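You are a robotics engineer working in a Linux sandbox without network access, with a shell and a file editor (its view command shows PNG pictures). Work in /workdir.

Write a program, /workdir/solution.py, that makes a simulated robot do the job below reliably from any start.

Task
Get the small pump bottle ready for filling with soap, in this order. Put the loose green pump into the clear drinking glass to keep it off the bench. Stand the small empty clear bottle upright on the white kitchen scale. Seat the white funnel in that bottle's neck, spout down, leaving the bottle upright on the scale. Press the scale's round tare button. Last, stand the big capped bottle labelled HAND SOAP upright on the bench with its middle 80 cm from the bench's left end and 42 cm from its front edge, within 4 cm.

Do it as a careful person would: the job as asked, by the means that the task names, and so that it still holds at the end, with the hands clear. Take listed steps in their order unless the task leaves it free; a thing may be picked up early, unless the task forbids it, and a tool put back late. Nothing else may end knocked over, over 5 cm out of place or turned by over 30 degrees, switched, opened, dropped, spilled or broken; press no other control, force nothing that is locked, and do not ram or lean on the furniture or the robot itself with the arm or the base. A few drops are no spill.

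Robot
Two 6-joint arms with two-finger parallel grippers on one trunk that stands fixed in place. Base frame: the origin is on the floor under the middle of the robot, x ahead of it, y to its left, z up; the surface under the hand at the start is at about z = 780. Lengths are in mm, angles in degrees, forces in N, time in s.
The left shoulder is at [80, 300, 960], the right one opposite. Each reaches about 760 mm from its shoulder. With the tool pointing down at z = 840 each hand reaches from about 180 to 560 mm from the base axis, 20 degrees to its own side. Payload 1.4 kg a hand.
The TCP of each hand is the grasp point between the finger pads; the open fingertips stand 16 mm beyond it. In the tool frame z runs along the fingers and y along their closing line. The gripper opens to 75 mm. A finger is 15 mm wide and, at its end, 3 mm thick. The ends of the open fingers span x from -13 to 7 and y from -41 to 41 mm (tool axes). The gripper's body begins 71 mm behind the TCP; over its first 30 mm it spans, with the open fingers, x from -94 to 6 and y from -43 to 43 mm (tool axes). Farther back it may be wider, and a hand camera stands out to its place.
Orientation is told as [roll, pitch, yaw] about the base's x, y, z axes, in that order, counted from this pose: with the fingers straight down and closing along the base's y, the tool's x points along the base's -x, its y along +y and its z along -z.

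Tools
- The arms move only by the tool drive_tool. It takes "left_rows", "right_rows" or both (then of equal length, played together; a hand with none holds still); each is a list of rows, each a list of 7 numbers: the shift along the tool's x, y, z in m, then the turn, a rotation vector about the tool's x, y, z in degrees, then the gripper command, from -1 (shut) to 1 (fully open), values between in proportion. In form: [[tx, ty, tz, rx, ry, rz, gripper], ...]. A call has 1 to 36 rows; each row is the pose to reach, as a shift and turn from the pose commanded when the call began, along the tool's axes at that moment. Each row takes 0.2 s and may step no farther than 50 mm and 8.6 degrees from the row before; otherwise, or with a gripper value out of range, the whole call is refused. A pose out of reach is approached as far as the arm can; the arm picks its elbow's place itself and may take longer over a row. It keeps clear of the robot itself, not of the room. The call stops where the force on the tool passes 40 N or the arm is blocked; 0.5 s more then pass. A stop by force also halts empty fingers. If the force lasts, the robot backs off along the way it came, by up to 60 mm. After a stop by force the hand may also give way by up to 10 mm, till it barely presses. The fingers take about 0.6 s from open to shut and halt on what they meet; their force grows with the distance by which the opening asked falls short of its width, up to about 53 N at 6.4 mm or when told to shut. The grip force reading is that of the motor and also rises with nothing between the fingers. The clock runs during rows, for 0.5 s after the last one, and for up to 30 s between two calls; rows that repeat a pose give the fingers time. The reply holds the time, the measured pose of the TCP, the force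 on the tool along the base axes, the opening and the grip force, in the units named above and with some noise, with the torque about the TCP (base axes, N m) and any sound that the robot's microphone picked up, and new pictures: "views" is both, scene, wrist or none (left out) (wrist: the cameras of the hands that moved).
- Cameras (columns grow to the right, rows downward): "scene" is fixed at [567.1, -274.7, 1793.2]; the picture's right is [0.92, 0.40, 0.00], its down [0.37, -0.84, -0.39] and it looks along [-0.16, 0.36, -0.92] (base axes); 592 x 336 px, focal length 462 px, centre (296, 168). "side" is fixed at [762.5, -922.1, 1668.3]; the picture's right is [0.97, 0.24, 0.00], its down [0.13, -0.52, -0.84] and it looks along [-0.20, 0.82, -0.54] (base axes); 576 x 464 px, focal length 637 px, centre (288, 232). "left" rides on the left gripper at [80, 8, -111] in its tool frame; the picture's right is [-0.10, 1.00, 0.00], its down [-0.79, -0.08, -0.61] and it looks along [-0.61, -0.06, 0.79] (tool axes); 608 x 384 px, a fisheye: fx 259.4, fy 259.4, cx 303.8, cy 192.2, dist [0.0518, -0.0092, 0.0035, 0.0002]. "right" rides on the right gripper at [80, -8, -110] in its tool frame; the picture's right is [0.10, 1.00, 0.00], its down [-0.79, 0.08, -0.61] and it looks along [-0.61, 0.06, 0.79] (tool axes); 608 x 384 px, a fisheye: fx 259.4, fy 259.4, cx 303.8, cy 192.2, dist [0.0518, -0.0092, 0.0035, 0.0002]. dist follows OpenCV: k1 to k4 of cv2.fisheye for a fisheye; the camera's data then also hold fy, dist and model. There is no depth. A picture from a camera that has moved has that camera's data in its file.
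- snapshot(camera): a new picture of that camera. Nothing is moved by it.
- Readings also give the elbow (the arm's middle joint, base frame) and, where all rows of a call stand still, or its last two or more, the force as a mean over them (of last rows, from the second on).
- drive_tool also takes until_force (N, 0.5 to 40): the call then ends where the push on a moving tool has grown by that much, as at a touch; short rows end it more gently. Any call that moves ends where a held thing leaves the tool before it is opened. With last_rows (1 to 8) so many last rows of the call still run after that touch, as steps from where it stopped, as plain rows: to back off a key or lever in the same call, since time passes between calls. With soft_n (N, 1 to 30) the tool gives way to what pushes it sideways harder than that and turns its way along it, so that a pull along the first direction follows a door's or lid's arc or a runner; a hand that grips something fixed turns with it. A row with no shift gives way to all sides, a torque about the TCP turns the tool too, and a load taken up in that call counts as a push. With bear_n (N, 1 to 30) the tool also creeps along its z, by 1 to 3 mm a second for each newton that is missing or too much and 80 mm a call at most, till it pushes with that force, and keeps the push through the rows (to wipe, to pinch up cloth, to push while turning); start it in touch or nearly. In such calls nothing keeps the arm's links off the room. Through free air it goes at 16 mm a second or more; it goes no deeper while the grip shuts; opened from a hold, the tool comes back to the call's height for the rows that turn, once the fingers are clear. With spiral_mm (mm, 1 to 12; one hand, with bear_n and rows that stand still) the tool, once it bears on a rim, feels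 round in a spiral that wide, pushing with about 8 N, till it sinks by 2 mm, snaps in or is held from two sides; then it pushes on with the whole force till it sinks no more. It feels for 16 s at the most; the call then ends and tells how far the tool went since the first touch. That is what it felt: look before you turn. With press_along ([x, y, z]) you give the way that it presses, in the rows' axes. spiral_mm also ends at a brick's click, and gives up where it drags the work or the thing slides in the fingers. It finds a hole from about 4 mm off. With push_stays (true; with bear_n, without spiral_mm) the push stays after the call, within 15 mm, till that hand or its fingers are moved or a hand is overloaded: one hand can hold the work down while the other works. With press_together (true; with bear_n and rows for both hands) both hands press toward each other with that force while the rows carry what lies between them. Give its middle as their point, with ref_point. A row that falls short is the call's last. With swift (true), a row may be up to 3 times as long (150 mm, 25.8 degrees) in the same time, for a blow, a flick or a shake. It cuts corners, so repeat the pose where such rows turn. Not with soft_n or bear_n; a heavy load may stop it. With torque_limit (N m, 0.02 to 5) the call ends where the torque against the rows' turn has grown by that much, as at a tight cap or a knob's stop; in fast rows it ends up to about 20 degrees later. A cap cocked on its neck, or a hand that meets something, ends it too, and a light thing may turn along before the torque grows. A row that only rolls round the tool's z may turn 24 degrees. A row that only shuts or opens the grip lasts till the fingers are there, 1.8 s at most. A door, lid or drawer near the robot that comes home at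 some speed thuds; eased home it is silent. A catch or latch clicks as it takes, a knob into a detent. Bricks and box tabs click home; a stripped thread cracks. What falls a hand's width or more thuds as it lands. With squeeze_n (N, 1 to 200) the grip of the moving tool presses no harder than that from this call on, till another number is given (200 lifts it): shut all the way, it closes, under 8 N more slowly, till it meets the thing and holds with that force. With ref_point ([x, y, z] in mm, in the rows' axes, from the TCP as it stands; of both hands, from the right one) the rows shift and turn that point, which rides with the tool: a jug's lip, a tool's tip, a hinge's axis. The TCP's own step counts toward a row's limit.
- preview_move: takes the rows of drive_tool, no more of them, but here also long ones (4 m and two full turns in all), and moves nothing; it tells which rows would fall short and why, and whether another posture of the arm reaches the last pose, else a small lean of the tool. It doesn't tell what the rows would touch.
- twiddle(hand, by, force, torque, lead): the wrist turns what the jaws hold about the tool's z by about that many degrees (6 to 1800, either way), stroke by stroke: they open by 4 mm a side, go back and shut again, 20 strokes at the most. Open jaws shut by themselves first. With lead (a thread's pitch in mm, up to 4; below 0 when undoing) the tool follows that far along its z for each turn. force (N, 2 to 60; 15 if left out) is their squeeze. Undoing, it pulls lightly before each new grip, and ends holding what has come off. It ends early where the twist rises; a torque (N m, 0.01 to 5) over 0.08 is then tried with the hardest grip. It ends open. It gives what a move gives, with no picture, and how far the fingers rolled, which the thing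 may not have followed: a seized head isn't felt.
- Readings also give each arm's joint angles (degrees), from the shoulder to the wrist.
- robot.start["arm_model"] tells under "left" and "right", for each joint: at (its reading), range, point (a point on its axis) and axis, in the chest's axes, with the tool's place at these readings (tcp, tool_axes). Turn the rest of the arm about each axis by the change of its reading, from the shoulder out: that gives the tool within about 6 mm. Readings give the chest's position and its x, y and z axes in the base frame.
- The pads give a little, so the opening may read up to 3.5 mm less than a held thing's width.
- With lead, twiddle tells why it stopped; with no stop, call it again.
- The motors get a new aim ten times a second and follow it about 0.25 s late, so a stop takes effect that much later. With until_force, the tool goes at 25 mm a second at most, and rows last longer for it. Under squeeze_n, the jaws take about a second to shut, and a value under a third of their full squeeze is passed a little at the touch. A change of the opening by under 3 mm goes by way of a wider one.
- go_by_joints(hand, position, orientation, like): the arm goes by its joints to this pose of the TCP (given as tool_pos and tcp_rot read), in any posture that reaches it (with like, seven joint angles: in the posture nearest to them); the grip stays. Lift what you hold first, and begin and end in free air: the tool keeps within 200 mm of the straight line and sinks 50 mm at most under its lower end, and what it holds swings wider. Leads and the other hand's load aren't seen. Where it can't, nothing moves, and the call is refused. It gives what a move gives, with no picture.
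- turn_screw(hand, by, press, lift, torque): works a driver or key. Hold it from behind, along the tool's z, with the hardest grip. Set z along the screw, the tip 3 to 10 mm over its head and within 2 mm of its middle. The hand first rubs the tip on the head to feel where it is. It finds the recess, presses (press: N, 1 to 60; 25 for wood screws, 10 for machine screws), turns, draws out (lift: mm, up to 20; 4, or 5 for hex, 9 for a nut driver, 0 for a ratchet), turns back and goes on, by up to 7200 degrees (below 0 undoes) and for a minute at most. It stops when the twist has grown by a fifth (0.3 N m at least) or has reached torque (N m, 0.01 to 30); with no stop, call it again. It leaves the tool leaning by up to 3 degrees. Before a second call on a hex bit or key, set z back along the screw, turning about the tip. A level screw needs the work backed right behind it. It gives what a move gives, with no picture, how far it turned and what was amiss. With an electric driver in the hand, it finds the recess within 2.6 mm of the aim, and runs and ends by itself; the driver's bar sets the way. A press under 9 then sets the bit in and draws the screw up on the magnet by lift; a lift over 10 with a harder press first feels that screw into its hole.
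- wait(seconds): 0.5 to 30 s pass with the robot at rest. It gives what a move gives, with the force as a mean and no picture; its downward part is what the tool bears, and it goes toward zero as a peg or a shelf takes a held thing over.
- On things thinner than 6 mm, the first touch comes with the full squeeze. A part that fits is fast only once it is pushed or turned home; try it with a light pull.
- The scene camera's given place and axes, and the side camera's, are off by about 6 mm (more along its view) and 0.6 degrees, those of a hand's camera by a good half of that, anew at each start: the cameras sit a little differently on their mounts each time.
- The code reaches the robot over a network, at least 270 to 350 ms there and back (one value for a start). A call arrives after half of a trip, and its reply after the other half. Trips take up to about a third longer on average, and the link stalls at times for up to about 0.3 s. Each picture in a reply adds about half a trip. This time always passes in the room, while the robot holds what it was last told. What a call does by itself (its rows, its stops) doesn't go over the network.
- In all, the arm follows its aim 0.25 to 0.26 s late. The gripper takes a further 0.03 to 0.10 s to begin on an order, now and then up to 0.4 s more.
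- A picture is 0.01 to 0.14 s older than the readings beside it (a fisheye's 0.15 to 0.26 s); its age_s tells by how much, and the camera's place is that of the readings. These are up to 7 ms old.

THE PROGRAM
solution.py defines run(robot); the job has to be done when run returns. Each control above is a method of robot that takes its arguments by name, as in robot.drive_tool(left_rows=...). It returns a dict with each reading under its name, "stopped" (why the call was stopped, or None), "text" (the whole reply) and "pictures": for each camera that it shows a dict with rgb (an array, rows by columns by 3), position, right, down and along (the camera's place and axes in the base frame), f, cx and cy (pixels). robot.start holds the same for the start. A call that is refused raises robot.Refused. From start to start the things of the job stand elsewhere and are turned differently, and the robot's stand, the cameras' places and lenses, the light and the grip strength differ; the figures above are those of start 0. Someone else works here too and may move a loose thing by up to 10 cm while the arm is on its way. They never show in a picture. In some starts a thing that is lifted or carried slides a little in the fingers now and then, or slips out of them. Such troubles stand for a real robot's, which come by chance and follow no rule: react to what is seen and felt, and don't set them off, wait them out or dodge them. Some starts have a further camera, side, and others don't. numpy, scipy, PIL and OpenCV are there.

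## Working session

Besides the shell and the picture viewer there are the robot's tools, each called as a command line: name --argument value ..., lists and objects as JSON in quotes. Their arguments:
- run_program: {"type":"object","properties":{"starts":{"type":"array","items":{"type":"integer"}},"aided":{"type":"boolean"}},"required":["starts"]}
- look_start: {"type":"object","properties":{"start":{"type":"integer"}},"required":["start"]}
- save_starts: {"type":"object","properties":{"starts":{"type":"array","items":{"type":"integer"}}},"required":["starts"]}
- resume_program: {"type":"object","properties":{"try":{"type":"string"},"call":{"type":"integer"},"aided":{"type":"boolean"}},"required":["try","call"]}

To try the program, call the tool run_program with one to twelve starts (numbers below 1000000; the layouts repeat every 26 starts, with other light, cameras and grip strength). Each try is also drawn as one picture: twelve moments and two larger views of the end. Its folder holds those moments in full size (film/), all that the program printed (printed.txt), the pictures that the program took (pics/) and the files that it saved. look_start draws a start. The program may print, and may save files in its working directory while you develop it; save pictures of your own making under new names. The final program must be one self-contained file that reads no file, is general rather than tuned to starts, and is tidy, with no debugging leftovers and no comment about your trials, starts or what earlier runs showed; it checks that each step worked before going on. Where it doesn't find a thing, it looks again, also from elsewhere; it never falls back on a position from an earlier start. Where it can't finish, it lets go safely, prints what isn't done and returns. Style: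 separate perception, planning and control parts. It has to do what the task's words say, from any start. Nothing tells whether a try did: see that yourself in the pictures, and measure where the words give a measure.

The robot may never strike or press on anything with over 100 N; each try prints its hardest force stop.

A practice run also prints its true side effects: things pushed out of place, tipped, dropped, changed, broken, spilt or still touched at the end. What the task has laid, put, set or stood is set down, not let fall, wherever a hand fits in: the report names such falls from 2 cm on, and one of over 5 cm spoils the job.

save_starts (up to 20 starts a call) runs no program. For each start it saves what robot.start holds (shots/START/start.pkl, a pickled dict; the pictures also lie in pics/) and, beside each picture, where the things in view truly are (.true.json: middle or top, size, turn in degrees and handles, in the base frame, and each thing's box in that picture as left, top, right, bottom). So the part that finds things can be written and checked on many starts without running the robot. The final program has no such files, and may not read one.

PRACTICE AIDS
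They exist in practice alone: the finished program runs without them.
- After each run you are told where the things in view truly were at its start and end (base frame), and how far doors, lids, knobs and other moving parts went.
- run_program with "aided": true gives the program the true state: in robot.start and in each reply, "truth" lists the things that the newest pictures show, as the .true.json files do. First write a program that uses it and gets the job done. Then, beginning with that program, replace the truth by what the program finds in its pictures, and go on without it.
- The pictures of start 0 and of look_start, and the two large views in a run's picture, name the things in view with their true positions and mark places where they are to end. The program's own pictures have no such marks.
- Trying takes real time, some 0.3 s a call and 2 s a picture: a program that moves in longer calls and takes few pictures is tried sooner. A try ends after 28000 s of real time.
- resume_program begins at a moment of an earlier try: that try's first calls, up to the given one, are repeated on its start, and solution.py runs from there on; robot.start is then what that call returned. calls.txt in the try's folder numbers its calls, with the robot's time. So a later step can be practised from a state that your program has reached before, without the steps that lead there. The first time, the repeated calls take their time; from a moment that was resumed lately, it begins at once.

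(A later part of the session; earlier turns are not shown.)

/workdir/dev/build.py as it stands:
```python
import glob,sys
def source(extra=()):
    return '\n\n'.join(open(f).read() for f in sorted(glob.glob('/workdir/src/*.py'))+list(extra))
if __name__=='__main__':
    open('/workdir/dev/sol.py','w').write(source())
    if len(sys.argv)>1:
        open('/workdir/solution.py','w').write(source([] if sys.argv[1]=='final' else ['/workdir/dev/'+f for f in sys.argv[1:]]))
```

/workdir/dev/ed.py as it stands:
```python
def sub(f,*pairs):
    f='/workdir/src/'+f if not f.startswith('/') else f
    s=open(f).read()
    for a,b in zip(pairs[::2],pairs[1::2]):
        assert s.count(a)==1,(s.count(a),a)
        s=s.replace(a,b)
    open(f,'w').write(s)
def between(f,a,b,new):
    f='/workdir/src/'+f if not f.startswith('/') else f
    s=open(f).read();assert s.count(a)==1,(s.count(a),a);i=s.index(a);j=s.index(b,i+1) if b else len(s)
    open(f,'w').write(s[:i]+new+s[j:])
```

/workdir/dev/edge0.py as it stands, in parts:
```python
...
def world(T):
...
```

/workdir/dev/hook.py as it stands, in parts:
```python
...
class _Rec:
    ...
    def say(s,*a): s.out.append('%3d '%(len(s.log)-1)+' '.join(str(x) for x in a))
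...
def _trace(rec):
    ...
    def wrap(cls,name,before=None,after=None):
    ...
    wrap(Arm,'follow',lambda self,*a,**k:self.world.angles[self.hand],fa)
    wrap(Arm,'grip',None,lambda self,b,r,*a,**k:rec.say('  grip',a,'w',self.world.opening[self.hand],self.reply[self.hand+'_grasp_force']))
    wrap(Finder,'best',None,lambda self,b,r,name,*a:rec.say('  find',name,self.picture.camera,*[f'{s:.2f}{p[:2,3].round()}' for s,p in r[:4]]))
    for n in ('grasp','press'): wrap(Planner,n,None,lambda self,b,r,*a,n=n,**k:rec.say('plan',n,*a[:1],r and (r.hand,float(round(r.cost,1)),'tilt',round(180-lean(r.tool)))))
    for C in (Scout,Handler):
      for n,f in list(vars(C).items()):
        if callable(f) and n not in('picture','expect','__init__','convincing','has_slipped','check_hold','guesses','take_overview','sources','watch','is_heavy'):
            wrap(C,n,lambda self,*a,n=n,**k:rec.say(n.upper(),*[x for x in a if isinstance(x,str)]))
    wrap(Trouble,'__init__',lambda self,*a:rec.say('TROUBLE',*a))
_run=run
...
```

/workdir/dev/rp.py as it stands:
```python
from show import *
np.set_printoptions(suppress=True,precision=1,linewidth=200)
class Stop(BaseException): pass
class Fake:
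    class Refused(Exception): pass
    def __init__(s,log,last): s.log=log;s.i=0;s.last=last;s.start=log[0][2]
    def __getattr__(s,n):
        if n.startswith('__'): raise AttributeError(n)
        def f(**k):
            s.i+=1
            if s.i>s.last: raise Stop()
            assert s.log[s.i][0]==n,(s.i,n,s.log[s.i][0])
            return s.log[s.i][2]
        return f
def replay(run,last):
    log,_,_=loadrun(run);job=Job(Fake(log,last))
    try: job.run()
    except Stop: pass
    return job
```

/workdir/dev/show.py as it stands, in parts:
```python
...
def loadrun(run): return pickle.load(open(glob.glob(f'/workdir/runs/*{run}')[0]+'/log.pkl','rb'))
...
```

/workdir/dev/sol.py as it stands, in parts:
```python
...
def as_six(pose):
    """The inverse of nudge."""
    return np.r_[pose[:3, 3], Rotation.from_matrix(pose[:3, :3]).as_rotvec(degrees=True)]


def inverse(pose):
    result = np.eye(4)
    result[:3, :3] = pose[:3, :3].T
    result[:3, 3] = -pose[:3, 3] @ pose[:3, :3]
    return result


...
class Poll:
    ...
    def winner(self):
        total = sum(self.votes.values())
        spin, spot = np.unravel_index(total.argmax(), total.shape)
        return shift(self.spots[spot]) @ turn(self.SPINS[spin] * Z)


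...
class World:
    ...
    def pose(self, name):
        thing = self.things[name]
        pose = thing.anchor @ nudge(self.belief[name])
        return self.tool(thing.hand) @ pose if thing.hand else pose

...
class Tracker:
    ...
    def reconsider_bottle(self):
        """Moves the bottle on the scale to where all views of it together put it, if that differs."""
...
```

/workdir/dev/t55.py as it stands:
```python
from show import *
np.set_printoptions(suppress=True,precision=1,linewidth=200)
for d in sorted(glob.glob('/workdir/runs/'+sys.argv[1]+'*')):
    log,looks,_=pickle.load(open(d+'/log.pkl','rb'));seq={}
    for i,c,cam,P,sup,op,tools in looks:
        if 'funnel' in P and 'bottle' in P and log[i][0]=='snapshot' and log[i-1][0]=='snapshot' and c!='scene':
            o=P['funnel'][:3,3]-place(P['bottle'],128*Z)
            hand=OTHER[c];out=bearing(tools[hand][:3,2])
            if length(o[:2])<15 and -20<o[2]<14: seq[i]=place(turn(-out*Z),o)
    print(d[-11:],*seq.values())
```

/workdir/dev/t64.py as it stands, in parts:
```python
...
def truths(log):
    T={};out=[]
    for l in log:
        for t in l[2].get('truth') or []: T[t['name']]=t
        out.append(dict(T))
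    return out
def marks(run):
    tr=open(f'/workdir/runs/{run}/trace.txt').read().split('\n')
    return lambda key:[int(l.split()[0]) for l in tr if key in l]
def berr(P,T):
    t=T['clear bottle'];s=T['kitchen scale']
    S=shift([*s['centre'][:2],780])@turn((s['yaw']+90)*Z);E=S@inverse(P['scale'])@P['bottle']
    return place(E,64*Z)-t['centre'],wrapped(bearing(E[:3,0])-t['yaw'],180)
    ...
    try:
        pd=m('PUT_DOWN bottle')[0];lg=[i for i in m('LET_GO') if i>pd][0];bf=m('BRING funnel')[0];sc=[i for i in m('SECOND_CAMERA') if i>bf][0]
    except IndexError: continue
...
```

View /workdir/view/a.png

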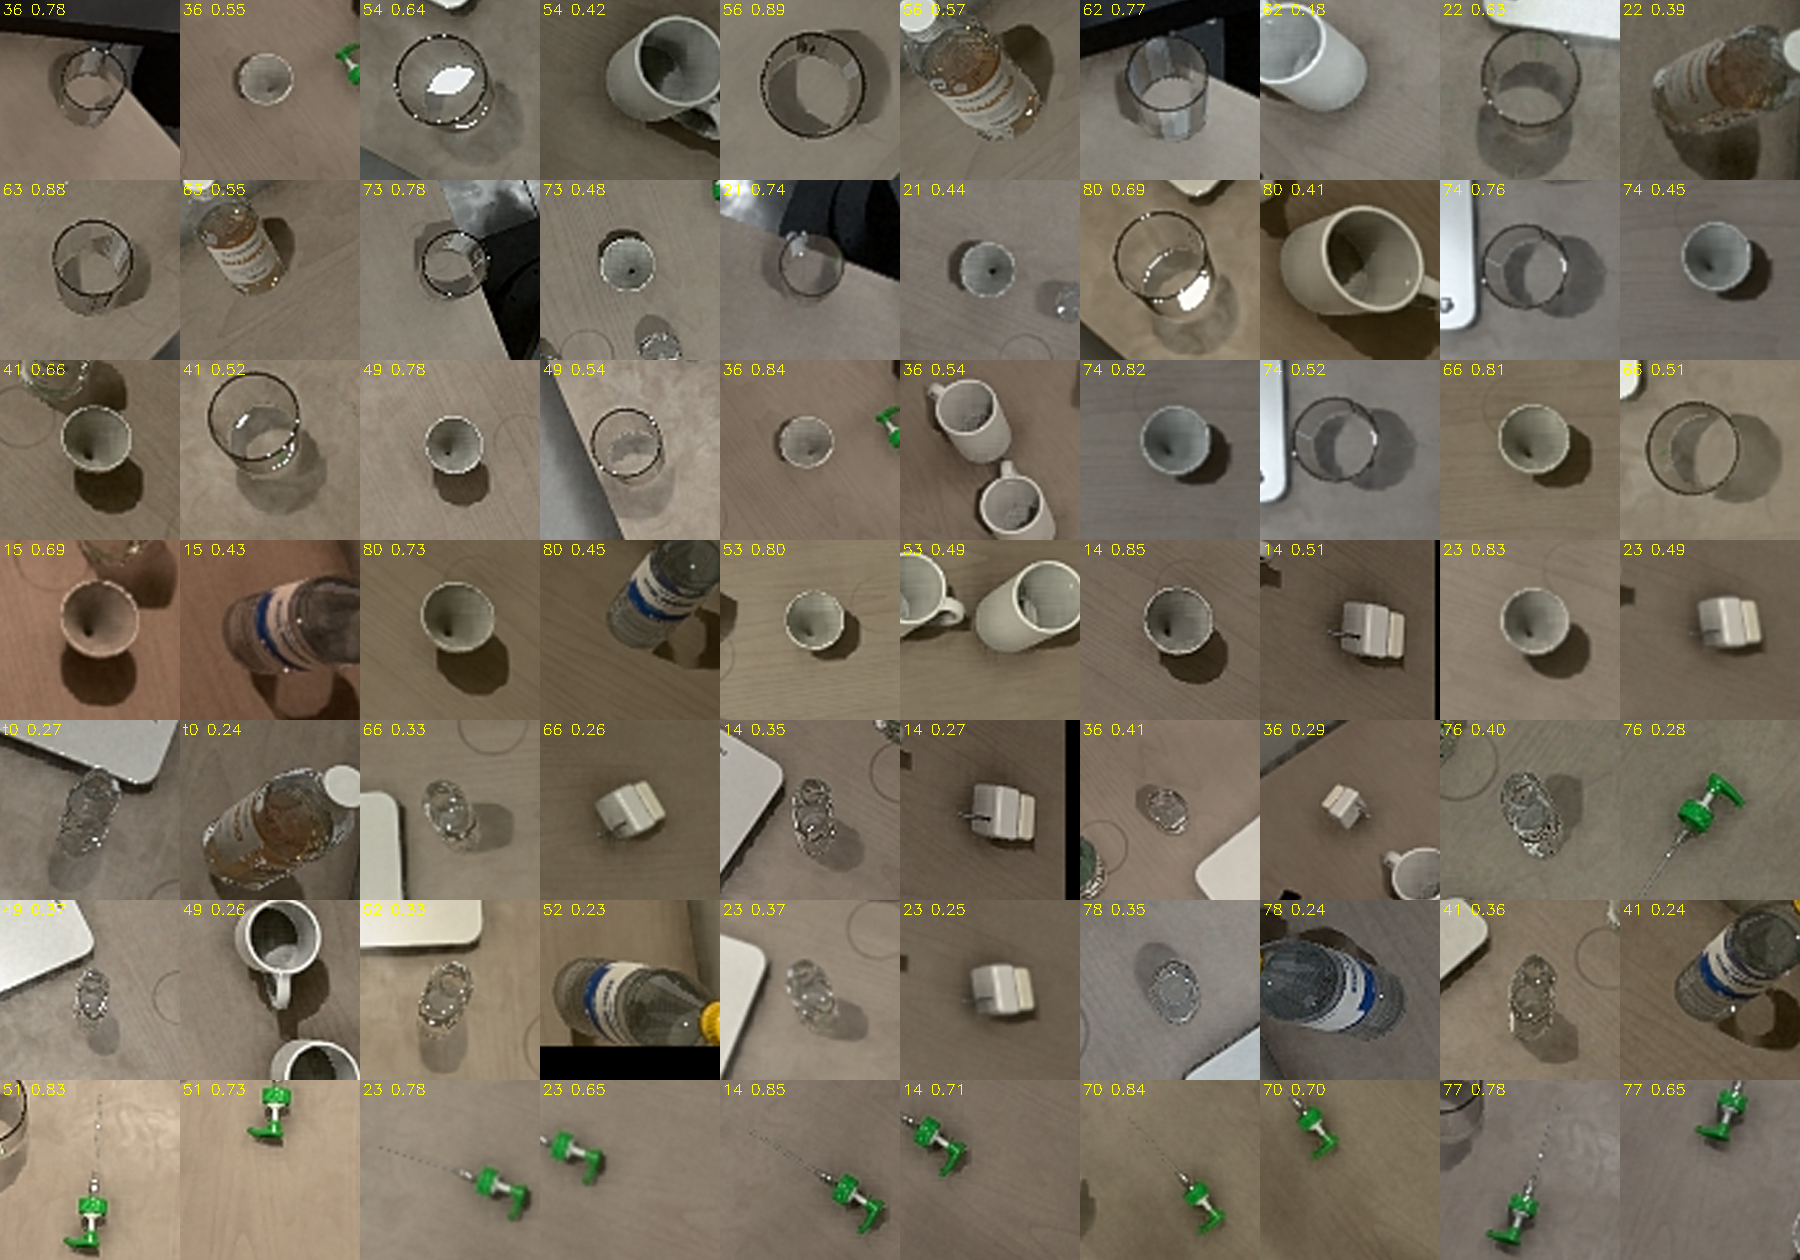

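```bash
cd /workdir/dev; export OMP_NUM_THREADS=1; python - <<'E'
from ed import *
sub('/workdir/dev/hook.py','''    wrap(Trouble,''','''    wrap(Tracker,'reconsider_bottle',lambda self:self.world.pose('bottle'),lambda self,b,r:rec.say('POLL',self.poll and len(self.poll.votes),self.poll and as_six(inverse(b)@self.poll.winner())[[0,1,5]],'changed',not np.allclose(b,self.world.pose('bottle'))))
    wrap(Trouble,''')
E
python build.py hook.py; python - <<'E'
from rp import *
from t64 import *
for run in ['030_start79']:
    log,_,_=loadrun(run);T=truths(log);m=marks(run);bf=m('BRING funnel')[0];sc=[i for i in m('SECOND_CAMERA') if i>bf][0]
    try:
        job=replay(run,sc+3);w=job.world;P={n:w.pose(n) for n in w.things};print(berr(P,T[sc]));job.scout.tracker.reconsider_bottle();P={n:w.pose(n) for n in w.things};print(berr(P,T[sc]),len(job.scout.tracker.poll.votes))
    except AssertionError as e: print('diverged',e)
E
```

```text
diverged (66, 'snapshot', 'drive_tool')
```

run_program --starts '[77,79,39,81,82,83,84,85,86,87,88,89]' --aided true

```text
start 77: the program ran to its end; ended at 331 s after 144 calls; force stops 0; side effects: none; picture: runs/031_start77/film.png
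truly, at the start (base frame, mm): green pump middle [428.0, 307.0, 794.0], turned 45.0 degrees; tumbler middle [331.0, 253.0, 826.0], turned -58.0 degrees; clear bottle middle [456.0, 465.0, 844.0], turned 64.0 degrees; kitchen scale pan top [296.0, 550.0, 798.0], turned -45.0 degrees; small funnel middle [635.0, 287.0, 816.0], turned 95.0 degrees; kitchen scale tare button middle [261.0, 438.0, 799.0], slid to -0.0 (shut 0.0, open 2.0); soap refill bottle middle [568.0, 573.0, 868.0], turned 111.0 degrees; bench top [658.0, 516.0, 780.0], turned -45.0 degrees; green pump head middle [485.0, 244.0, 792.0], slid to -0.0 (shut 0.0, open 11.0); kitchen scale middle [283.0, 537.0, 789.0], turned -45.0 degrees; refill bottle cap middle [568.0, 573.0, 950.0], turned 111.0 degrees; mug middle [785.0, 163.0, 827.0], turned -70.0 degrees
truly, at the end (base frame, mm): green pump middle [337.0, 256.0, 844.0], turned 45.0 degrees; tumbler middle [331.0, 253.0, 826.0], turned -58.0 degrees; clear bottle middle [296.0, 552.0, 862.0], turned 104.0 degrees; kitchen scale pan top [296.0, 550.0, 798.0], turned -45.0 degrees; small funnel middle [296.0, 552.0, 930.0], turned 108.0 degrees; kitchen scale tare button middle [261.0, 438.0, 799.0], slid to -0.0 (shut 0.0, open 2.0); soap refill bottle middle [585.0, 461.0, 868.0], turned 101.0 degrees; bench top [658.0, 516.0, 780.0], turned -45.0 degrees; kitchen scale middle [283.0, 537.0, 789.0], turned -45.0 degrees; green pump head middle [385.0, 285.0, 909.0], slid to -0.0 (shut 0.0, open 11.0)
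truly, parts that move: kitchen scale tare button slides from 0 (shut) to 2 (open) mm: -0 at the start, -0 to 2 on the way, -0 at the end; green pump head slides from 0 (shut) to 11 (open) mm: -0 at the start, -0 to -0 on the way, -0 at the end; top pedestal drawer slides from 0 (shut) to 455 (open) mm: 0 at the start, 0 to 0 on the way, 0 at the end
Trouble: the funnel is not where it was
145 calls; cpu 33; ['70']

start 79: the program ran to its end; ended at 326 s after 141 calls; force stops 0; side effects: none; picture: runs/031_start79/film.png
truly, at the start (base frame, mm): green pump middle [520.0, -185.0, 794.0], turned 0.0 degrees; tumbler middle [398.0, -40.0, 826.0], turned 173.0 degrees; clear bottle middle [659.0, -69.0, 844.0], turned 59.0 degrees; kitchen scale pan top [598.0, 80.0, 798.0], turned -90.0 degrees; small funnel middle [756.0, -225.0, 816.0], turned -72.0 degrees; kitchen scale tare button middle [494.0, 25.0, 799.0], slid to -0.0 (shut 0.0, open 2.0); soap refill bottle middle [791.0, -68.0, 868.0], turned 119.0 degrees; bench top [830.0, -200.0, 780.0], turned -90.0 degrees; green pump head middle [515.0, -270.0, 792.0], slid to -0.0 (shut 0.0, open 11.0); kitchen scale middle [580.0, 80.0, 789.0], turned -90.0 degrees; mug middle [670.0, -540.0, 827.0], turned -115.0 degrees; face cloth middle [751.0, 399.0, 783.0], its own corners [[588.0, 549.0, 783.0], [601.0, 247.0, 783.0], [905.0, 255.0, 783.0], [891.0, 557.0, 783.0]], 100% lying open
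truly, at the end (base frame, mm): green pump middle [404.0, -37.0, 844.0], turned 42.0 degrees; tumbler middle [398.0, -40.0, 826.0], turned 173.0 degrees; clear bottle middle [565.0, 51.0, 862.0], turned 103.0 degrees; kitchen scale pan top [598.0, 80.0, 798.0], turned -90.0 degrees; small funnel middle [565.0, 51.0, 930.0], turned -14.0 degrees; kitchen scale tare button middle [494.0, 25.0, 799.0], slid to -0.0 (shut 0.0, open 2.0); soap refill bottle middle [739.0, -195.0, 868.0], turned 111.0 degrees; bench top [830.0, -200.0, 780.0], turned -90.0 degrees
truly, parts that move: kitchen scale tare button slides from 0 (shut) to 2 (open) mm: -0 at the start, -0 to 2 on the way, -0 at the end; green pump head slides from 0 (shut) to 11 (open) mm: -0 at the start, -0 to -0 on the way, -0 at the end
142 calls; cpu 40; []

start 39: the program ran to its end; ended at 339 s after 146 calls; force stops 0; side effects: none; picture: runs/031_start39/film.png
truly, at the start (base frame, mm): green pump middle [470.0, -135.0, 794.0], turned 0.0 degrees; tumbler middle [340.0, -82.0, 826.0], turned -37.0 degrees; clear bottle middle [584.0, -18.0, 844.0], turned 101.0 degrees; kitchen scale pan top [548.0, 130.0, 798.0], turned -90.0 degrees; small funnel middle [671.0, -251.0, 816.0], turned -128.0 degrees; kitchen scale tare button middle [444.0, 75.0, 799.0], slid to -0.0 (shut 0.0, open 2.0); soap refill bottle middle [735.0, -33.0, 868.0], turned 12.0 degrees; bench top [780.0, -150.0, 780.0], turned -90.0 degrees; green pump head middle [465.0, -220.0, 792.0], slid to -0.0 (shut 0.0, open 11.0); kitchen scale middle [530.0, 130.0, 789.0], turned -90.0 degrees; mug middle [620.0, -490.0, 827.0], turned -115.0 degrees; face cloth middle [701.0, 449.0, 783.0], its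 own corners [[538.0, 599.0, 783.0], [551.0, 297.0, 783.0], [855.0, 305.0, 783.0], [841.0, 607.0, 783.0]], 100% lying open; mug middle [600.0, -640.0, 827.0], turned -75.0 degrees; refill bottle cap middle [735.0, -33.0, 950.0], turned 12.0 degrees
truly, at the end (base frame, mm): green pump middle [347.0, -80.0, 844.0], turned 39.0 degrees; tumbler middle [340.0, -82.0, 826.0], turned -37.0 degrees; clear bottle middle [543.0, 131.0, 862.0], turned 115.0 degrees; kitchen scale pan top [548.0, 130.0, 798.0], turned -90.0 degrees; small funnel middle [543.0, 131.0, 930.0], turned -91.0 degrees; kitchen scale tare button middle [444.0, 75.0, 799.0], slid to -0.0 (shut 0.0, open 2.0); soap refill bottle middle [691.0, -138.0, 868.0], turned 5.0 degrees; bench top [780.0, -150.0, 780.0], turned -90.0 degrees
truly, parts that move: kitchen scale tare button slides from 0 (shut) to 2 (open) mm: -0 at the start, -0 to 2 on the way, -0 at the end; green pump head slides from 0 (shut) to 11 (open) mm: -0 at the start, -0 to -0 on the way, -0 at the end
147 calls; cpu 37; []

start 81: the program ran to its end; ended at 426 s after 183 calls; force stops 0; side effects: none; picture: runs/031_start81/film.png
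truly, at the start (base frame, mm): green pump middle [470.0, -85.0, 794.0], turned 0.0 degrees; tumbler middle [340.0, 75.0, 826.0], turned 145.0 degrees; clear bottle middle [583.0, 17.0, 844.0], turned 38.0 degrees; kitchen scale pan top [548.0, 180.0, 798.0], turned -90.0 degrees; small funnel middle [581.0, -218.0, 816.0], turned 18.0 degrees; kitchen scale tare button middle [444.0, 125.0, 799.0], slid to -0.0 (shut 0.0, open 2.0); soap refill bottle middle [731.0, 14.0, 868.0], turned 58.0 degrees; bench top [780.0, -100.0, 780.0], turned -90.0 degrees; green pump head middle [465.0, -170.0, 792.0], slid to -0.0 (shut 0.0, open 11.0); kitchen scale middle [530.0, 180.0, 789.0], turned -90.0 degrees; mug middle [620.0, -440.0, 827.0], turned -115.0 degrees; mug middle [600.0, -590.0, 827.0], turned -75.0 degrees; face cloth middle [701.0, 499.0, 783.0], its own corners [[538.0, 649.0, 783.0], [551.0, 347.0, 783.0], [855.0, 355.0, 783.0], [841.0, 657.0, 783.0]], 100% lying open; refill bottle cap middle [731.0, 14.0, 950.0], turned 58.0 degrees
truly, at the end (base frame, mm): green pump middle [347.0, 78.0, 844.0], turned 119.0 degrees; tumbler middle [340.0, 75.0, 826.0], turned 145.0 degrees; clear bottle middle [546.0, 185.0, 862.0], turned 23.0 degrees; kitchen scale pan top [548.0, 180.0, 798.0], turned -90.0 degrees; small funnel middle [546.0, 185.0, 930.0], turned -55.0 degrees; kitchen scale tare button middle [444.0, 125.0, 799.0], slid to -0.0 (shut 0.0, open 2.0); soap refill bottle middle [686.0, -98.0, 868.0], turned 50.0 degrees; bench top [780.0, -100.0, 780.0], turned -90.0 degrees
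truly, parts that move: kitchen scale tare button slides from 0 (shut) to 2 (open) mm: -0 at the start, -0 to 2 on the way, -0 at the end; green pump head slides from 0 (shut) to 11 (open) mm: -0 at the start, -0 to -0 on the way, -0 at the end; kettle switch turns from 0 (shut) to 14 (open) degrees: 0 at the start, 0 to 0 on the way, 0 at the end
Trouble: the funnel is not where it was
184 calls; cpu 45; ['75']

start 82: the program ran to its end; ended at 320 s after 137 calls; force stops 0; side effects: none; picture: runs/031_start82/film.png
truly, at the start (base frame, mm): green pump middle [420.0, -185.0, 794.0], turned 0.0 degrees; tumbler middle [317.0, -100.0, 826.0], turned 98.0 degrees; clear bottle middle [565.0, -63.0, 844.0], turned -125.0 degrees; kitchen scale pan top [498.0, 80.0, 798.0], turned -90.0 degrees; small funnel middle [571.0, -225.0, 816.0], turned 84.0 degrees; kitchen scale tare button middle [394.0, 25.0, 799.0], slid to -0.0 (shut 0.0, open 2.0); soap refill bottle middle [714.0, -79.0, 868.0], turned -130.0 degrees; bench top [730.0, -200.0, 780.0], turned -90.0 degrees; green pump head middle [415.0, -270.0, 792.0], slid to -0.0 (shut 0.0, open 11.0); kitchen scale middle [480.0, 80.0, 789.0], turned -90.0 degrees; face cloth middle [651.0, 399.0, 783.0], its own corners [[488.0, 549.0, 783.0], [501.0, 247.0, 783.0], [805.0, 255.0, 783.0], [791.0, 557.0, 783.0]], 100% lying open; mug middle [570.0, -540.0, 827.0], turned -115.0 degrees; refill bottle cap middle [714.0, -79.0, 950.0], turned -130.0 degrees; mug middle [550.0, -690.0, 827.0], turned -75.0 degrees
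truly, at the end (base frame, mm): green pump middle [322.0, -95.0, 844.0], turned 47.0 degrees; tumbler middle [317.0, -100.0, 826.0], turned 98.0 degrees; clear bottle middle [499.0, 80.0, 862.0], turned -130.0 degrees; kitchen scale pan top [498.0, 80.0, 798.0], turned -90.0 degrees; small funnel middle [499.0, 80.0, 930.0], turned 117.0 degrees; kitchen scale tare button middle [394.0, 25.0, 799.0], slid to -0.0 (shut 0.0, open 2.0); soap refill bottle middle [642.0, -197.0, 868.0], turned -141.0 degrees; bench top [730.0, -200.0, 780.0], turned -90.0 degrees
truly, parts that move: kitchen scale tare button slides from 0 (shut) to 2 (open) mm: -0 at the start, -0 to 2 on the way, -0 at the end; green pump head slides from 0 (shut) to 11 (open) mm: -0 at the start, -0 to -0 on the way, -0 at the end
138 calls; cpu 38; []

start 83: the program ran to its end; ended at 334 s after 138 calls; force stops 0; side effects: none; picture: runs/031_start83/film.png
truly, at the start (base frame, mm): green pump middle [370.0, -135.0, 794.0], turned 0.0 degrees; tumbler middle [278.0, -124.0, 826.0], turned -25.0 degrees; clear bottle middle [486.0, -36.0, 844.0], turned 128.0 degrees; kitchen scale pan top [448.0, 130.0, 798.0], turned -90.0 degrees; small funnel middle [496.0, -133.0, 816.0], turned 36.0 degrees; kitchen scale tare button middle [344.0, 75.0, 799.0], slid to -0.0 (shut 0.0, open 2.0); soap refill bottle middle [667.0, -42.0, 868.0], turned -15.0 degrees; bench top [680.0, -150.0, 780.0], turned -90.0 degrees; green pump head middle [365.0, -220.0, 792.0], slid to -0.0 (shut 0.0, open 11.0); kitchen scale middle [430.0, 130.0, 789.0], turned -90.0 degrees; mug middle [520.0, -490.0, 827.0], turned -115.0 degrees; face cloth middle [601.0, 449.0, 783.0],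 its own corners [[438.0, 599.0, 783.0], [451.0, 297.0, 783.0], [755.0, 305.0, 783.0], [741.0, 607.0, 783.0]], 100% lying open; mug middle [500.0, -640.0, 827.0], turned -75.0 degrees; refill bottle cap middle [667.0, -42.0, 950.0], turned -15.0 degrees; teaspoon middle [710.0, -480.0, 787.0], turned -6.0 degrees
truly, at the end (base frame, mm): green pump middle [280.0, -118.0, 844.0], turned 94.0 degrees; tumbler middle [278.0, -124.0, 826.0], turned -25.0 degrees; clear bottle middle [446.0, 133.0, 862.0], turned 157.0 degrees; kitchen scale pan top [448.0, 130.0, 798.0], turned -90.0 degrees; small funnel middle [446.0, 133.0, 930.0], turned 57.0 degrees; kitchen scale tare button middle [344.0, 75.0, 799.0], slid to -0.0 (shut 0.0, open 2.0); soap refill bottle middle [591.0, -139.0, 868.0], turned -23.0 degrees; bench top [680.0, -150.0, 780.0], turned -90.0 degrees
truly, parts that move: kitchen scale tare button slides from 0 (shut) to 2 (open) mm: -0 at the start, -0 to 2 on the way, -0 at the end; green pump head slides from 0 (shut) to 11 (open) mm: -0 at the start, -0 to -0 on the way, -0 at the end
139 calls; cpu 40; []

start 84: the program ran to its end; ended at 302 s after 136 calls; force stops 0; side effects: none; picture: runs/031_start84/film.png
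truly, at the start (base frame, mm): green pump middle [470.0, -185.0, 794.0], turned 0.0 degrees; tumbler middle [374.0, -152.0, 826.0], turned 149.0 degrees; clear bottle middle [592.0, -66.0, 844.0], turned 113.0 degrees; kitchen scale pan top [548.0, 80.0, 798.0], turned -90.0 degrees; small funnel middle [653.0, -219.0, 816.0], turned -130.0 degrees; kitchen scale tare button middle [444.0, 25.0, 799.0], slid to -0.0 (shut 0.0, open 2.0); soap refill bottle middle [733.0, -63.0, 868.0], turned -78.0 degrees; bench top [780.0, -200.0, 780.0], turned -90.0 degrees; green pump head middle [465.0, -270.0, 792.0], slid to -0.0 (shut 0.0, open 11.0); kitchen scale middle [530.0, 80.0, 789.0], turned -90.0 degrees; mug middle [620.0, -540.0, 827.0], turned -115.0 degrees; face cloth middle [701.0, 399.0, 783.0], its own corners [[538.0, 549.0, 783.0], [551.0, 247.0, 783.0], [855.0, 255.0, 783.0], [841.0, 557.0, 783.0]], 100% lying open; refill bottle cap middle [733.0, -63.0, 950.0], turned -78.0 degrees; mug middle [600.0, -690.0, 827.0], turned -75.0 degrees
truly, at the end (base frame, mm): green pump middle [381.0, -152.0, 844.0], turned 86.0 degrees; tumbler middle [374.0, -152.0, 826.0], turned 149.0 degrees; clear bottle middle [544.0, 81.0, 862.0], turned 124.0 degrees; kitchen scale pan top [548.0, 80.0, 798.0], turned -90.0 degrees; small funnel middle [544.0, 81.0, 930.0], turned -92.0 degrees; kitchen scale tare button middle [444.0, 25.0, 799.0], slid to -0.0 (shut 0.0, open 2.0); soap refill bottle middle [697.0, -192.0, 868.0], turned -91.0 degrees; bench top [780.0, -200.0, 780.0], turned -90.0 degrees
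truly, parts that move: kitchen scale tare button slides from 0 (shut) to 2 (open) mm: -0 at the start, -0 to 2 on the way, -0 at the end; green pump head slides from 0 (shut) to 11 (open) mm: -0 at the start, -0 to -0 on the way, -0 at the end
137 calls; cpu 35; []

start 85: the program ran to its end; ended at 331 s after 143 calls; force stops 0; side effects: none; picture: runs/031_start85/film.png
truly, at the start (base frame, mm): green pump middle [470.0, -135.0, 794.0], turned 0.0 degrees; tumbler middle [378.0, -98.0, 826.0], turned 38.0 degrees; clear bottle middle [589.0, -25.0, 844.0], turned -169.0 degrees; kitchen scale pan top [548.0, 130.0, 798.0], turned -90.0 degrees; small funnel middle [662.0, -267.0, 816.0], turned 143.0 degrees; kitchen scale tare button middle [444.0, 75.0, 799.0], slid to -0.0 (shut 0.0, open 2.0); soap refill bottle middle [762.0, -11.0, 868.0], turned 110.0 degrees; bench top [780.0, -150.0, 780.0], turned -90.0 degrees; green pump head middle [465.0, -220.0, 792.0], slid to -0.0 (shut 0.0, open 11.0); kitchen scale middle [530.0, 130.0, 789.0], turned -90.0 degrees; mug middle [620.0, -490.0, 827.0], turned -115.0 degrees; face cloth middle [701.0, 449.0, 783.0], its own corners [[538.0, 599.0, 783.0], [551.0, 297.0, 783.0], [855.0, 305.0, 783.0], [841.0, 607.0, 783.0]], 100% lying open; mug middle [600.0, -640.0, 827.0], turned -75.0 degrees
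truly, at the end (base frame, mm): green pump middle [383.0, -94.0, 844.0], turned 29.0 degrees; tumbler middle [378.0, -98.0, 826.0], turned 38.0 degrees; clear bottle middle [552.0, 134.0, 862.0], turned -156.0 degrees; kitchen scale pan top [548.0, 130.0, 798.0], turned -90.0 degrees; small funnel middle [552.0, 134.0, 930.0], turned 176.0 degrees; kitchen scale tare button middle [444.0, 75.0, 799.0], slid to -0.0 (shut 0.0, open 2.0); soap refill bottle middle [693.0, -137.0, 868.0], turned 103.0 degrees; bench top [780.0, -150.0, 780.0], turned -90.0 degrees
truly, parts that move: kitchen scale tare button slides from 0 (shut) to 2 (open) mm: -0 at the start, -0 to 2 on the way, -0 at the end; green pump head slides from 0 (shut) to 11 (open) mm: -0 at the start, -0 to -0 on the way, -0 at the end
144 calls; cpu 41; []

start 86: the program ran to its end; ended at 350 s after 141 calls; force stops 0; side effects: none; picture: runs/031_start86/film.png
truly, at the start (base frame, mm): green pump middle [520.0, -135.0, 794.0], turned 0.0 degrees; tumbler middle [400.0, -87.0, 826.0], turned 53.0 degrees; clear bottle middle [659.0, -27.0, 844.0], turned 68.0 degrees; kitchen scale pan top [598.0, 130.0, 798.0], turned -90.0 degrees; small funnel middle [717.0, -238.0, 816.0], turned 54.0 degrees; kitchen scale tare button middle [494.0, 75.0, 799.0], slid to -0.0 (shut 0.0, open 2.0); soap refill bottle middle [788.0, -32.0, 868.0], turned 6.0 degrees; bench top [830.0, -150.0, 780.0], turned -90.0 degrees; green pump head middle [515.0, -220.0, 792.0], slid to -0.0 (shut 0.0, open 11.0); kitchen scale middle [580.0, 130.0, 789.0], turned -90.0 degrees; mug middle [670.0, -490.0, 827.0], turned -115.0 degrees; face cloth middle [751.0, 449.0, 783.0], its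 own corners [[588.0, 599.0, 783.0], [601.0, 297.0, 783.0], [905.0, 305.0, 783.0], [891.0, 607.0, 783.0]], 100% lying open; mug middle [650.0, -640.0, 827.0], turned -75.0 degrees
truly, at the end (base frame, mm): green pump middle [410.0, -91.0, 845.0], turned 19.0 degrees; tumbler middle [400.0, -87.0, 826.0], turned 53.0 degrees; clear bottle middle [604.0, 136.0, 862.0], turned 52.0 degrees; kitchen scale pan top [598.0, 130.0, 798.0], turned -90.0 degrees; small funnel middle [604.0, 136.0, 930.0], turned 89.0 degrees; kitchen scale tare button middle [494.0, 75.0, 799.0], slid to -0.0 (shut 0.0, open 2.0); soap refill bottle middle [741.0, -142.0, 868.0], turned -2.0 degrees; bench top [830.0, -150.0, 780.0], turned -90.0 degrees
truly, parts that move: kitchen scale tare button slides from 0 (shut) to 2 (open) mm: -0 at the start, -0 to 2 on the way, -0 at the end; green pump head slides from 0 (shut) to 11 (open) mm: -0 at the start, -0 to -0 on the way, -0 at the end
142 calls; cpu 43; []

start 87: the program ran to its end; ended at 359 s after 149 calls; force stops 0; side effects: none; picture: runs/031_start87/film.png
truly, at the start (base frame, mm): green pump middle [420.0, -185.0, 794.0], turned 0.0 degrees; tumbler middle [318.0, -143.0, 826.0], turned 124.0 degrees; clear bottle middle [547.0, -65.0, 844.0], turned 134.0 degrees; kitchen scale pan top [498.0, 80.0, 798.0], turned -90.0 degrees; small funnel middle [657.0, -269.0, 816.0], turned 78.0 degrees; kitchen scale tare button middle [394.0, 25.0, 799.0], slid to -0.0 (shut 0.0, open 2.0); soap refill bottle middle [697.0, -62.0, 868.0], turned 74.0 degrees; bench top [730.0, -200.0, 780.0], turned -90.0 degrees; green pump head middle [415.0, -270.0, 792.0], slid to -0.0 (shut 0.0, open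 11.0); kitchen scale middle [480.0, 80.0, 789.0], turned -90.0 degrees; face cloth middle [651.0, 399.0, 783.0], its own corners [[488.0, 549.0, 783.0], [501.0, 247.0, 783.0], [805.0, 255.0, 783.0], [791.0, 557.0, 783.0]], 100% lying open; mug middle [570.0, -540.0, 827.0], turned -115.0 degrees; refill bottle cap middle [697.0, -62.0, 950.0], turned 74.0 degrees; mug middle [550.0, -690.0, 827.0], turned -75.0 degrees
truly, at the end (base frame, mm): green pump middle [324.0, -140.0, 844.0], turned 91.0 degrees; tumbler middle [318.0, -143.0, 826.0], turned 124.0 degrees; clear bottle middle [497.0, 81.0, 862.0], turned 145.0 degrees; kitchen scale pan top [498.0, 80.0, 798.0], turned -90.0 degrees; small funnel middle [497.0, 81.0, 930.0], turned 26.0 degrees; kitchen scale tare button middle [394.0, 25.0, 799.0], slid to -0.0 (shut 0.0, open 2.0); soap refill bottle middle [640.0, -192.0, 868.0], turned 65.0 degrees; bench top [730.0, -200.0, 780.0], turned -90.0 degrees
truly, parts that move: kitchen scale tare button slides from 0 (shut) to 2 (open) mm: -0 at the start, -0 to 2 on the way, -0 at the end; green pump head slides from 0 (shut) to 11 (open) mm: -0 at the start, -0 to -0 on the way, -0 at the end
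Trouble: the funnel is not where it was
150 calls; cpu 45; ['75']

start 88: the program ran to its end; ended at 303 s after 133 calls; force stops 0; side effects: none; picture: runs/031_start88/film.png
truly, at the start (base frame, mm): green pump middle [272.0, -393.0, 794.0], turned -45.0 degrees; tumbler middle [240.0, -214.0, 826.0], turned -102.0 degrees; clear bottle middle [453.0, -417.0, 844.0], turned -109.0 degrees; kitchen scale pan top [515.0, -260.0, 798.0], turned -135.0 degrees; small funnel middle [272.0, -540.0, 816.0], turned 121.0 degrees; kitchen scale tare button middle [402.0, -226.0, 799.0], slid to -0.0 (shut 0.0, open 2.0); soap refill bottle middle [536.0, -520.0, 868.0], turned -37.0 degrees; bench top [481.0, -622.0, 780.0], turned -135.0 degrees; kitchen scale middle [502.0, -247.0, 789.0], turned -135.0 degrees; green pump head middle [209.0, -449.0, 792.0], slid to -0.0 (shut 0.0, open 11.0); refill bottle cap middle [536.0, -520.0, 950.0], turned -37.0 degrees
truly, at the end (base frame, mm): green pump middle [242.0, -208.0, 844.0], turned 98.0 degrees; tumbler middle [240.0, -214.0, 826.0], turned -102.0 degrees; clear bottle middle [517.0, -257.0, 862.0], turned -87.0 degrees; kitchen scale pan top [515.0, -260.0, 798.0], turned -135.0 degrees; small funnel middle [517.0, -257.0, 930.0], turned -155.0 degrees; kitchen scale tare button middle [402.0, -226.0, 799.0], slid to -0.0 (shut 0.0, open 2.0); soap refill bottle middle [423.0, -560.0, 868.0], turned -48.0 degrees; bench top [481.0, -622.0, 780.0], turned -135.0 degrees; mug middle [127.0, -750.0, 827.0], turned -160.0 degrees; refill bottle cap middle [423.0, -560.0, 950.0], turned -48.0 degrees; mug middle [7.0, -841.0, 827.0], turned -120.0 degrees
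truly, parts that move: kitchen scale tare button slides from 0 (shut) to 2 (open) mm: -0 at the start, -0 to 2 on the way, -0 at the end; green pump head slides from 0 (shut) to 11 (open) mm: -0 at the start, -0 to -0 on the way, -0 at the end
134 calls; cpu 33; []

start 89: the program ran to its end; ended at 354 s after 143 calls; force stops 0; side effects: none; picture: runs/031_start89/film.png
truly, at the start (base frame, mm): green pump middle [470.0, -185.0, 794.0], turned 0.0 degrees; tumbler middle [375.0, -105.0, 826.0], turned -120.0 degrees; clear bottle middle [585.0, -88.0, 844.0], turned 82.0 degrees; kitchen scale pan top [548.0, 80.0, 798.0], turned -90.0 degrees; small funnel middle [666.0, -196.0, 816.0], turned -145.0 degrees; kitchen scale tare button middle [444.0, 25.0, 799.0], slid to -0.0 (shut 0.0, open 2.0); soap refill bottle middle [747.0, -89.0, 868.0], turned -30.0 degrees; bench top [780.0, -200.0, 780.0], turned -90.0 degrees; green pump head middle [465.0, -270.0, 792.0], slid to -0.0 (shut 0.0, open 11.0); kitchen scale middle [530.0, 80.0, 789.0], turned -90.0 degrees; mug middle [620.0, -540.0, 827.0], turned -115.0 degrees; face cloth middle [701.0, 399.0, 783.0], its own corners [[538.0, 549.0, 783.0], [551.0, 247.0, 783.0], [855.0, 255.0, 783.0], [841.0, 557.0, 783.0]], 100% lying open; refill bottle cap middle [747.0, -89.0, 950.0], turned -30.0 degrees; mug middle [600.0, -690.0, 827.0], turned -75.0 degrees
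truly, at the end (base frame, mm): green pump middle [382.0, -104.0, 844.0], turned 54.0 degrees; tumbler middle [375.0, -105.0, 826.0], turned -120.0 degrees; clear bottle middle [552.0, 85.0, 862.0], turned 67.0 degrees; kitchen scale pan top [548.0, 80.0, 798.0], turned -90.0 degrees; small funnel middle [552.0, 85.0, 930.0], turned 168.0 degrees; kitchen scale tare button middle [444.0, 25.0, 799.0], slid to -0.0 (shut 0.0, open 2.0); soap refill bottle middle [692.0, -197.0, 868.0], turned -41.0 degrees; bench top [780.0, -200.0, 780.0], turned -90.0 degrees
truly, parts that move: kitchen scale tare button slides from 0 (shut) to 2 (open) mm: -0 at the start, -0 to 2 on the way, -0 at the end; green pump head slides from 0 (shut) to 11 (open) mm: -0 at the start, -0 to -0 on the way, -0 at the end
Trouble: the funnel is not where it was
144 calls; cpu 39; ['70']
```

```bash
cd /workdir/runs; ls 031_start77; grep -H "POLL\|ENTER_NECK\|LOCATE\|INSPECT" 031_*/trace.txt | sed 's/.trace.txt//' | cut -c1-110; cd ../dev; export OMP_NUM_THREADS=1; python t64.py 031; python t55.py 031
```

```text
calls.txt
film
film.png
log.pkl
pics
printed.txt
solution.py
trace.txt
031_start39: 67 LOCATE bottle
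031_start39: 67 INSPECT bottle
031_start39: 71 INSPECT bottle
031_start39: 92 POLL 2 [ -1.2   0.2 -11.2] changed False
031_start39:100 ENTER_NECK
031_start39:113 LOCATE bottle
031_start39:113 INSPECT bottle
031_start77: 73 LOCATE funnel
031_start77: 73 INSPECT funnel
031_start77: 95 POLL 7 [-0.3  0.4  0.5] changed False
031_start77:101 ENTER_NECK
031_start79: 90 POLL 4 [-0.2 -0.1  2. ] changed False
031_start79: 98 ENTER_NECK
031_start81: 78 LOCATE funnel
031_start81: 78 INSPECT funnel
031_start81:126 POLL 7 [-0.2 -0.1 -6.3] changed False
031_start81:136 ENTER_NECK
031_start81:149 LOCATE bottle
031_start81:149 INSPECT bottle
031_start82: 14 LOCATE pump
031_start82: 14 INSPECT pump
031_start82: 90 POLL 8 [ 0.  -0.4 -3.4] changed False
031_start82: 95 ENTER_NECK
031_start83: 84 POLL 5 [ 0.9 -0.2 -4.5] changed False
031_start83: 93 ENTER_NECK
031_start83:106 LOCATE bottle
031_start83:106 INSPECT bottle
031_start84: 83 POLL 7 [ 0.3 -0.5 -6.5] changed False
031_start84: 93 ENTER_NECK
031_start85: 66 LOCATE bottle
031_start85: 66 INSPECT bottle
031_start85: 89 POLL 3 [  1.4   0.6 -84.7] changed False
031_start85: 98 ENTER_NECK
031_start85:111 LOCATE bottle
031_start85:111 INSPECT bottle
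031_start86: 88 POLL 5 [  -0.7   -0.3 -150.2] changed True
031_start86: 96 ENTER_NECK
031_start86:109 LOCATE bottle
031_start86:109 INSPECT bottle
031_start87: 66 LOCATE bottle
031_start87: 66 INSPECT bottle
031_start87: 78 LOCATE funnel
031_start87: 78 INSPECT funnel
031_start87: 99 POLL 3 [-0.4  0.2  3.3] changed False
031_start87:104 ENTER_NECK
031_start87:117 LOCATE bottle
031_start87:117 INSPECT bottle
031_start88: 85 POLL 5 [ 0.1 -0.9 -3.6] changed False
031_start88: 91 ENTER_NECK
031_start89: 73 LOCATE funnel
031_start89: 73 INSPECT funnel
031_start89: 96 POLL 13 [ 0.5  0.  -4.7] changed False
031_start89:101 ENTER_NECK
031 39  1.4   +1 s +3 0.68 |  1.4   -0 s +2 0.77 w42.9 rel-46 |  3.8   -1 s +6 0.56 |  0.6   +0 s +1 0.67 |  0.9   +0 s +1 0.67
031 77  1.3   +1 s -4 0.73 |  0.4   +0 s -3 0.84 w42.2 rel+41 |  1.2   -1 s -2 0.71 |  0.7   +0 s -0 0.80 |  0.4   +0 s +0 0.70
031 79  3.2   +1 s+37 0.44 |  1.4   -1 s+38 0.54 w41.3 rel+35 |  5.1   -5 s+19 0.62 |  0.9   +1 s -1 0.63 |  0.8   +1 s -0 0.52
031 81  1.1   +1 s -8 0.68 |  1.6   -0 s -8 0.71 w41.8 rel+36 |  1.5   +0 s -9 0.57 |  0.3   +1 s +1 0.71 |  0.2   +1 s -1 0.67
031 82  1.2   +0 s -4 0.80 |  0.6   -2 s +0 0.81 w39.0 rel+24 |  1.8   -1 s -1 0.75 |  0.8   +0 s -0 0.74 |  0.9   +1 s -1 0.62
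031 83  1.6   +1 s -2 0.77 |  1.0   -0 s -3 0.83 w37.4 rel +1 |  0.6   -3 s -3 0.52 |  1.5   +1 s -5 0.59 |  0.6   +1 s -2 0.70
031 84  0.7   +1 s +2 0.68 |  0.9   -1 s +2 0.77 w41.1 rel-31 |  2.3   -3 s +8 0.58 |  0.5   +0 s +2 0.47 |  0.7   +1 s +3 0.52
031 85  2.6   +0 s-80 0.50 |  2.0   +2 s-81 0.54 w42.4 rel+42 |  1.4   +3 s+86 0.60 |  1.2   +0 s-18 0.51 |  1.0   +1 s-89 0.62
031 86  0.9   +1 s-46 0.71 |  0.6   +1 s-45 0.73 w40.0 rel+29 |  0.2   +2 s-39 0.50 |  1.1   +1 s-38 0.53 |  0.8   +1 s -2 0.68
031 87  1.2   +1 s +4 0.79 |  0.6   -1 s +4 0.80 w38.4 rel-10 |  0.6   -2 s +3 0.64 |  0.8   +1 s -1 0.47 |  0.5   +1 s +1 0.62
031 88  1.5   +1 s -5 0.70 |  1.4   -0 s -5 0.74 w48.4 rel+88 |  0.9   -0 s -4 0.58 |  0.6   +1 s +0 0.68 |  0.3   +1 s +1 0.77
031 89  2.7   +1 s -8 0.75 |  1.7   +1 s -6 0.80 w42.5 rel+44 |  1.0   -0 s -3 0.77 |  1.0   +1 s -3 0.59 |  0.5   +1 s -2 0.71
031_start39 [-3.9  1.2 13.2] [-4.2  1.2 13.2] [-2.2  1.2  7. ] [-0.1  0.7  6.1] [  0.8   0.9 -11.9]
031_start77 [-0.2  0.6  6.6] [ 0.4  0.4 -9.7]
031_start79 [-0.9  9.2  8.5] [  0.2  11.8 -12.5]
031_start81 [-1.3  0.7  6.4] [-1.1  1.   8. ] [ 0.   1.4 -7.8]
031_start82 [-0.4 -0.   8.4] [ -0.6   1.5 -11.8]
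031_start83 [ 1.4 -0.1  7.9] [0.8 0.1 6.8] [ 1.7 -0.6 -9.7]
031_start84 [-1.8  0.8  6.9] [-0.7 -0.5  7.4] [ 0.4 -0.3 -6. ]
031_start85 [-1.6  1.6  6.1] [-0.4  0.4  9.2] [ -3.1 -14.4 -10.6]
031_start86 [-0.3  0.3  8.9] [  0.4   0.9 -11.7]
031_start87 [-0.6  0.3  8.6] [ -2.2   0.2 -15.4]
031_start88 [-0.1 -0.8  9. ] [ -1.4  -0.8 -10.9]
031_start89 [-0.1 -0.8  8.2] [ -1.8  -0.6 -13.8]
```

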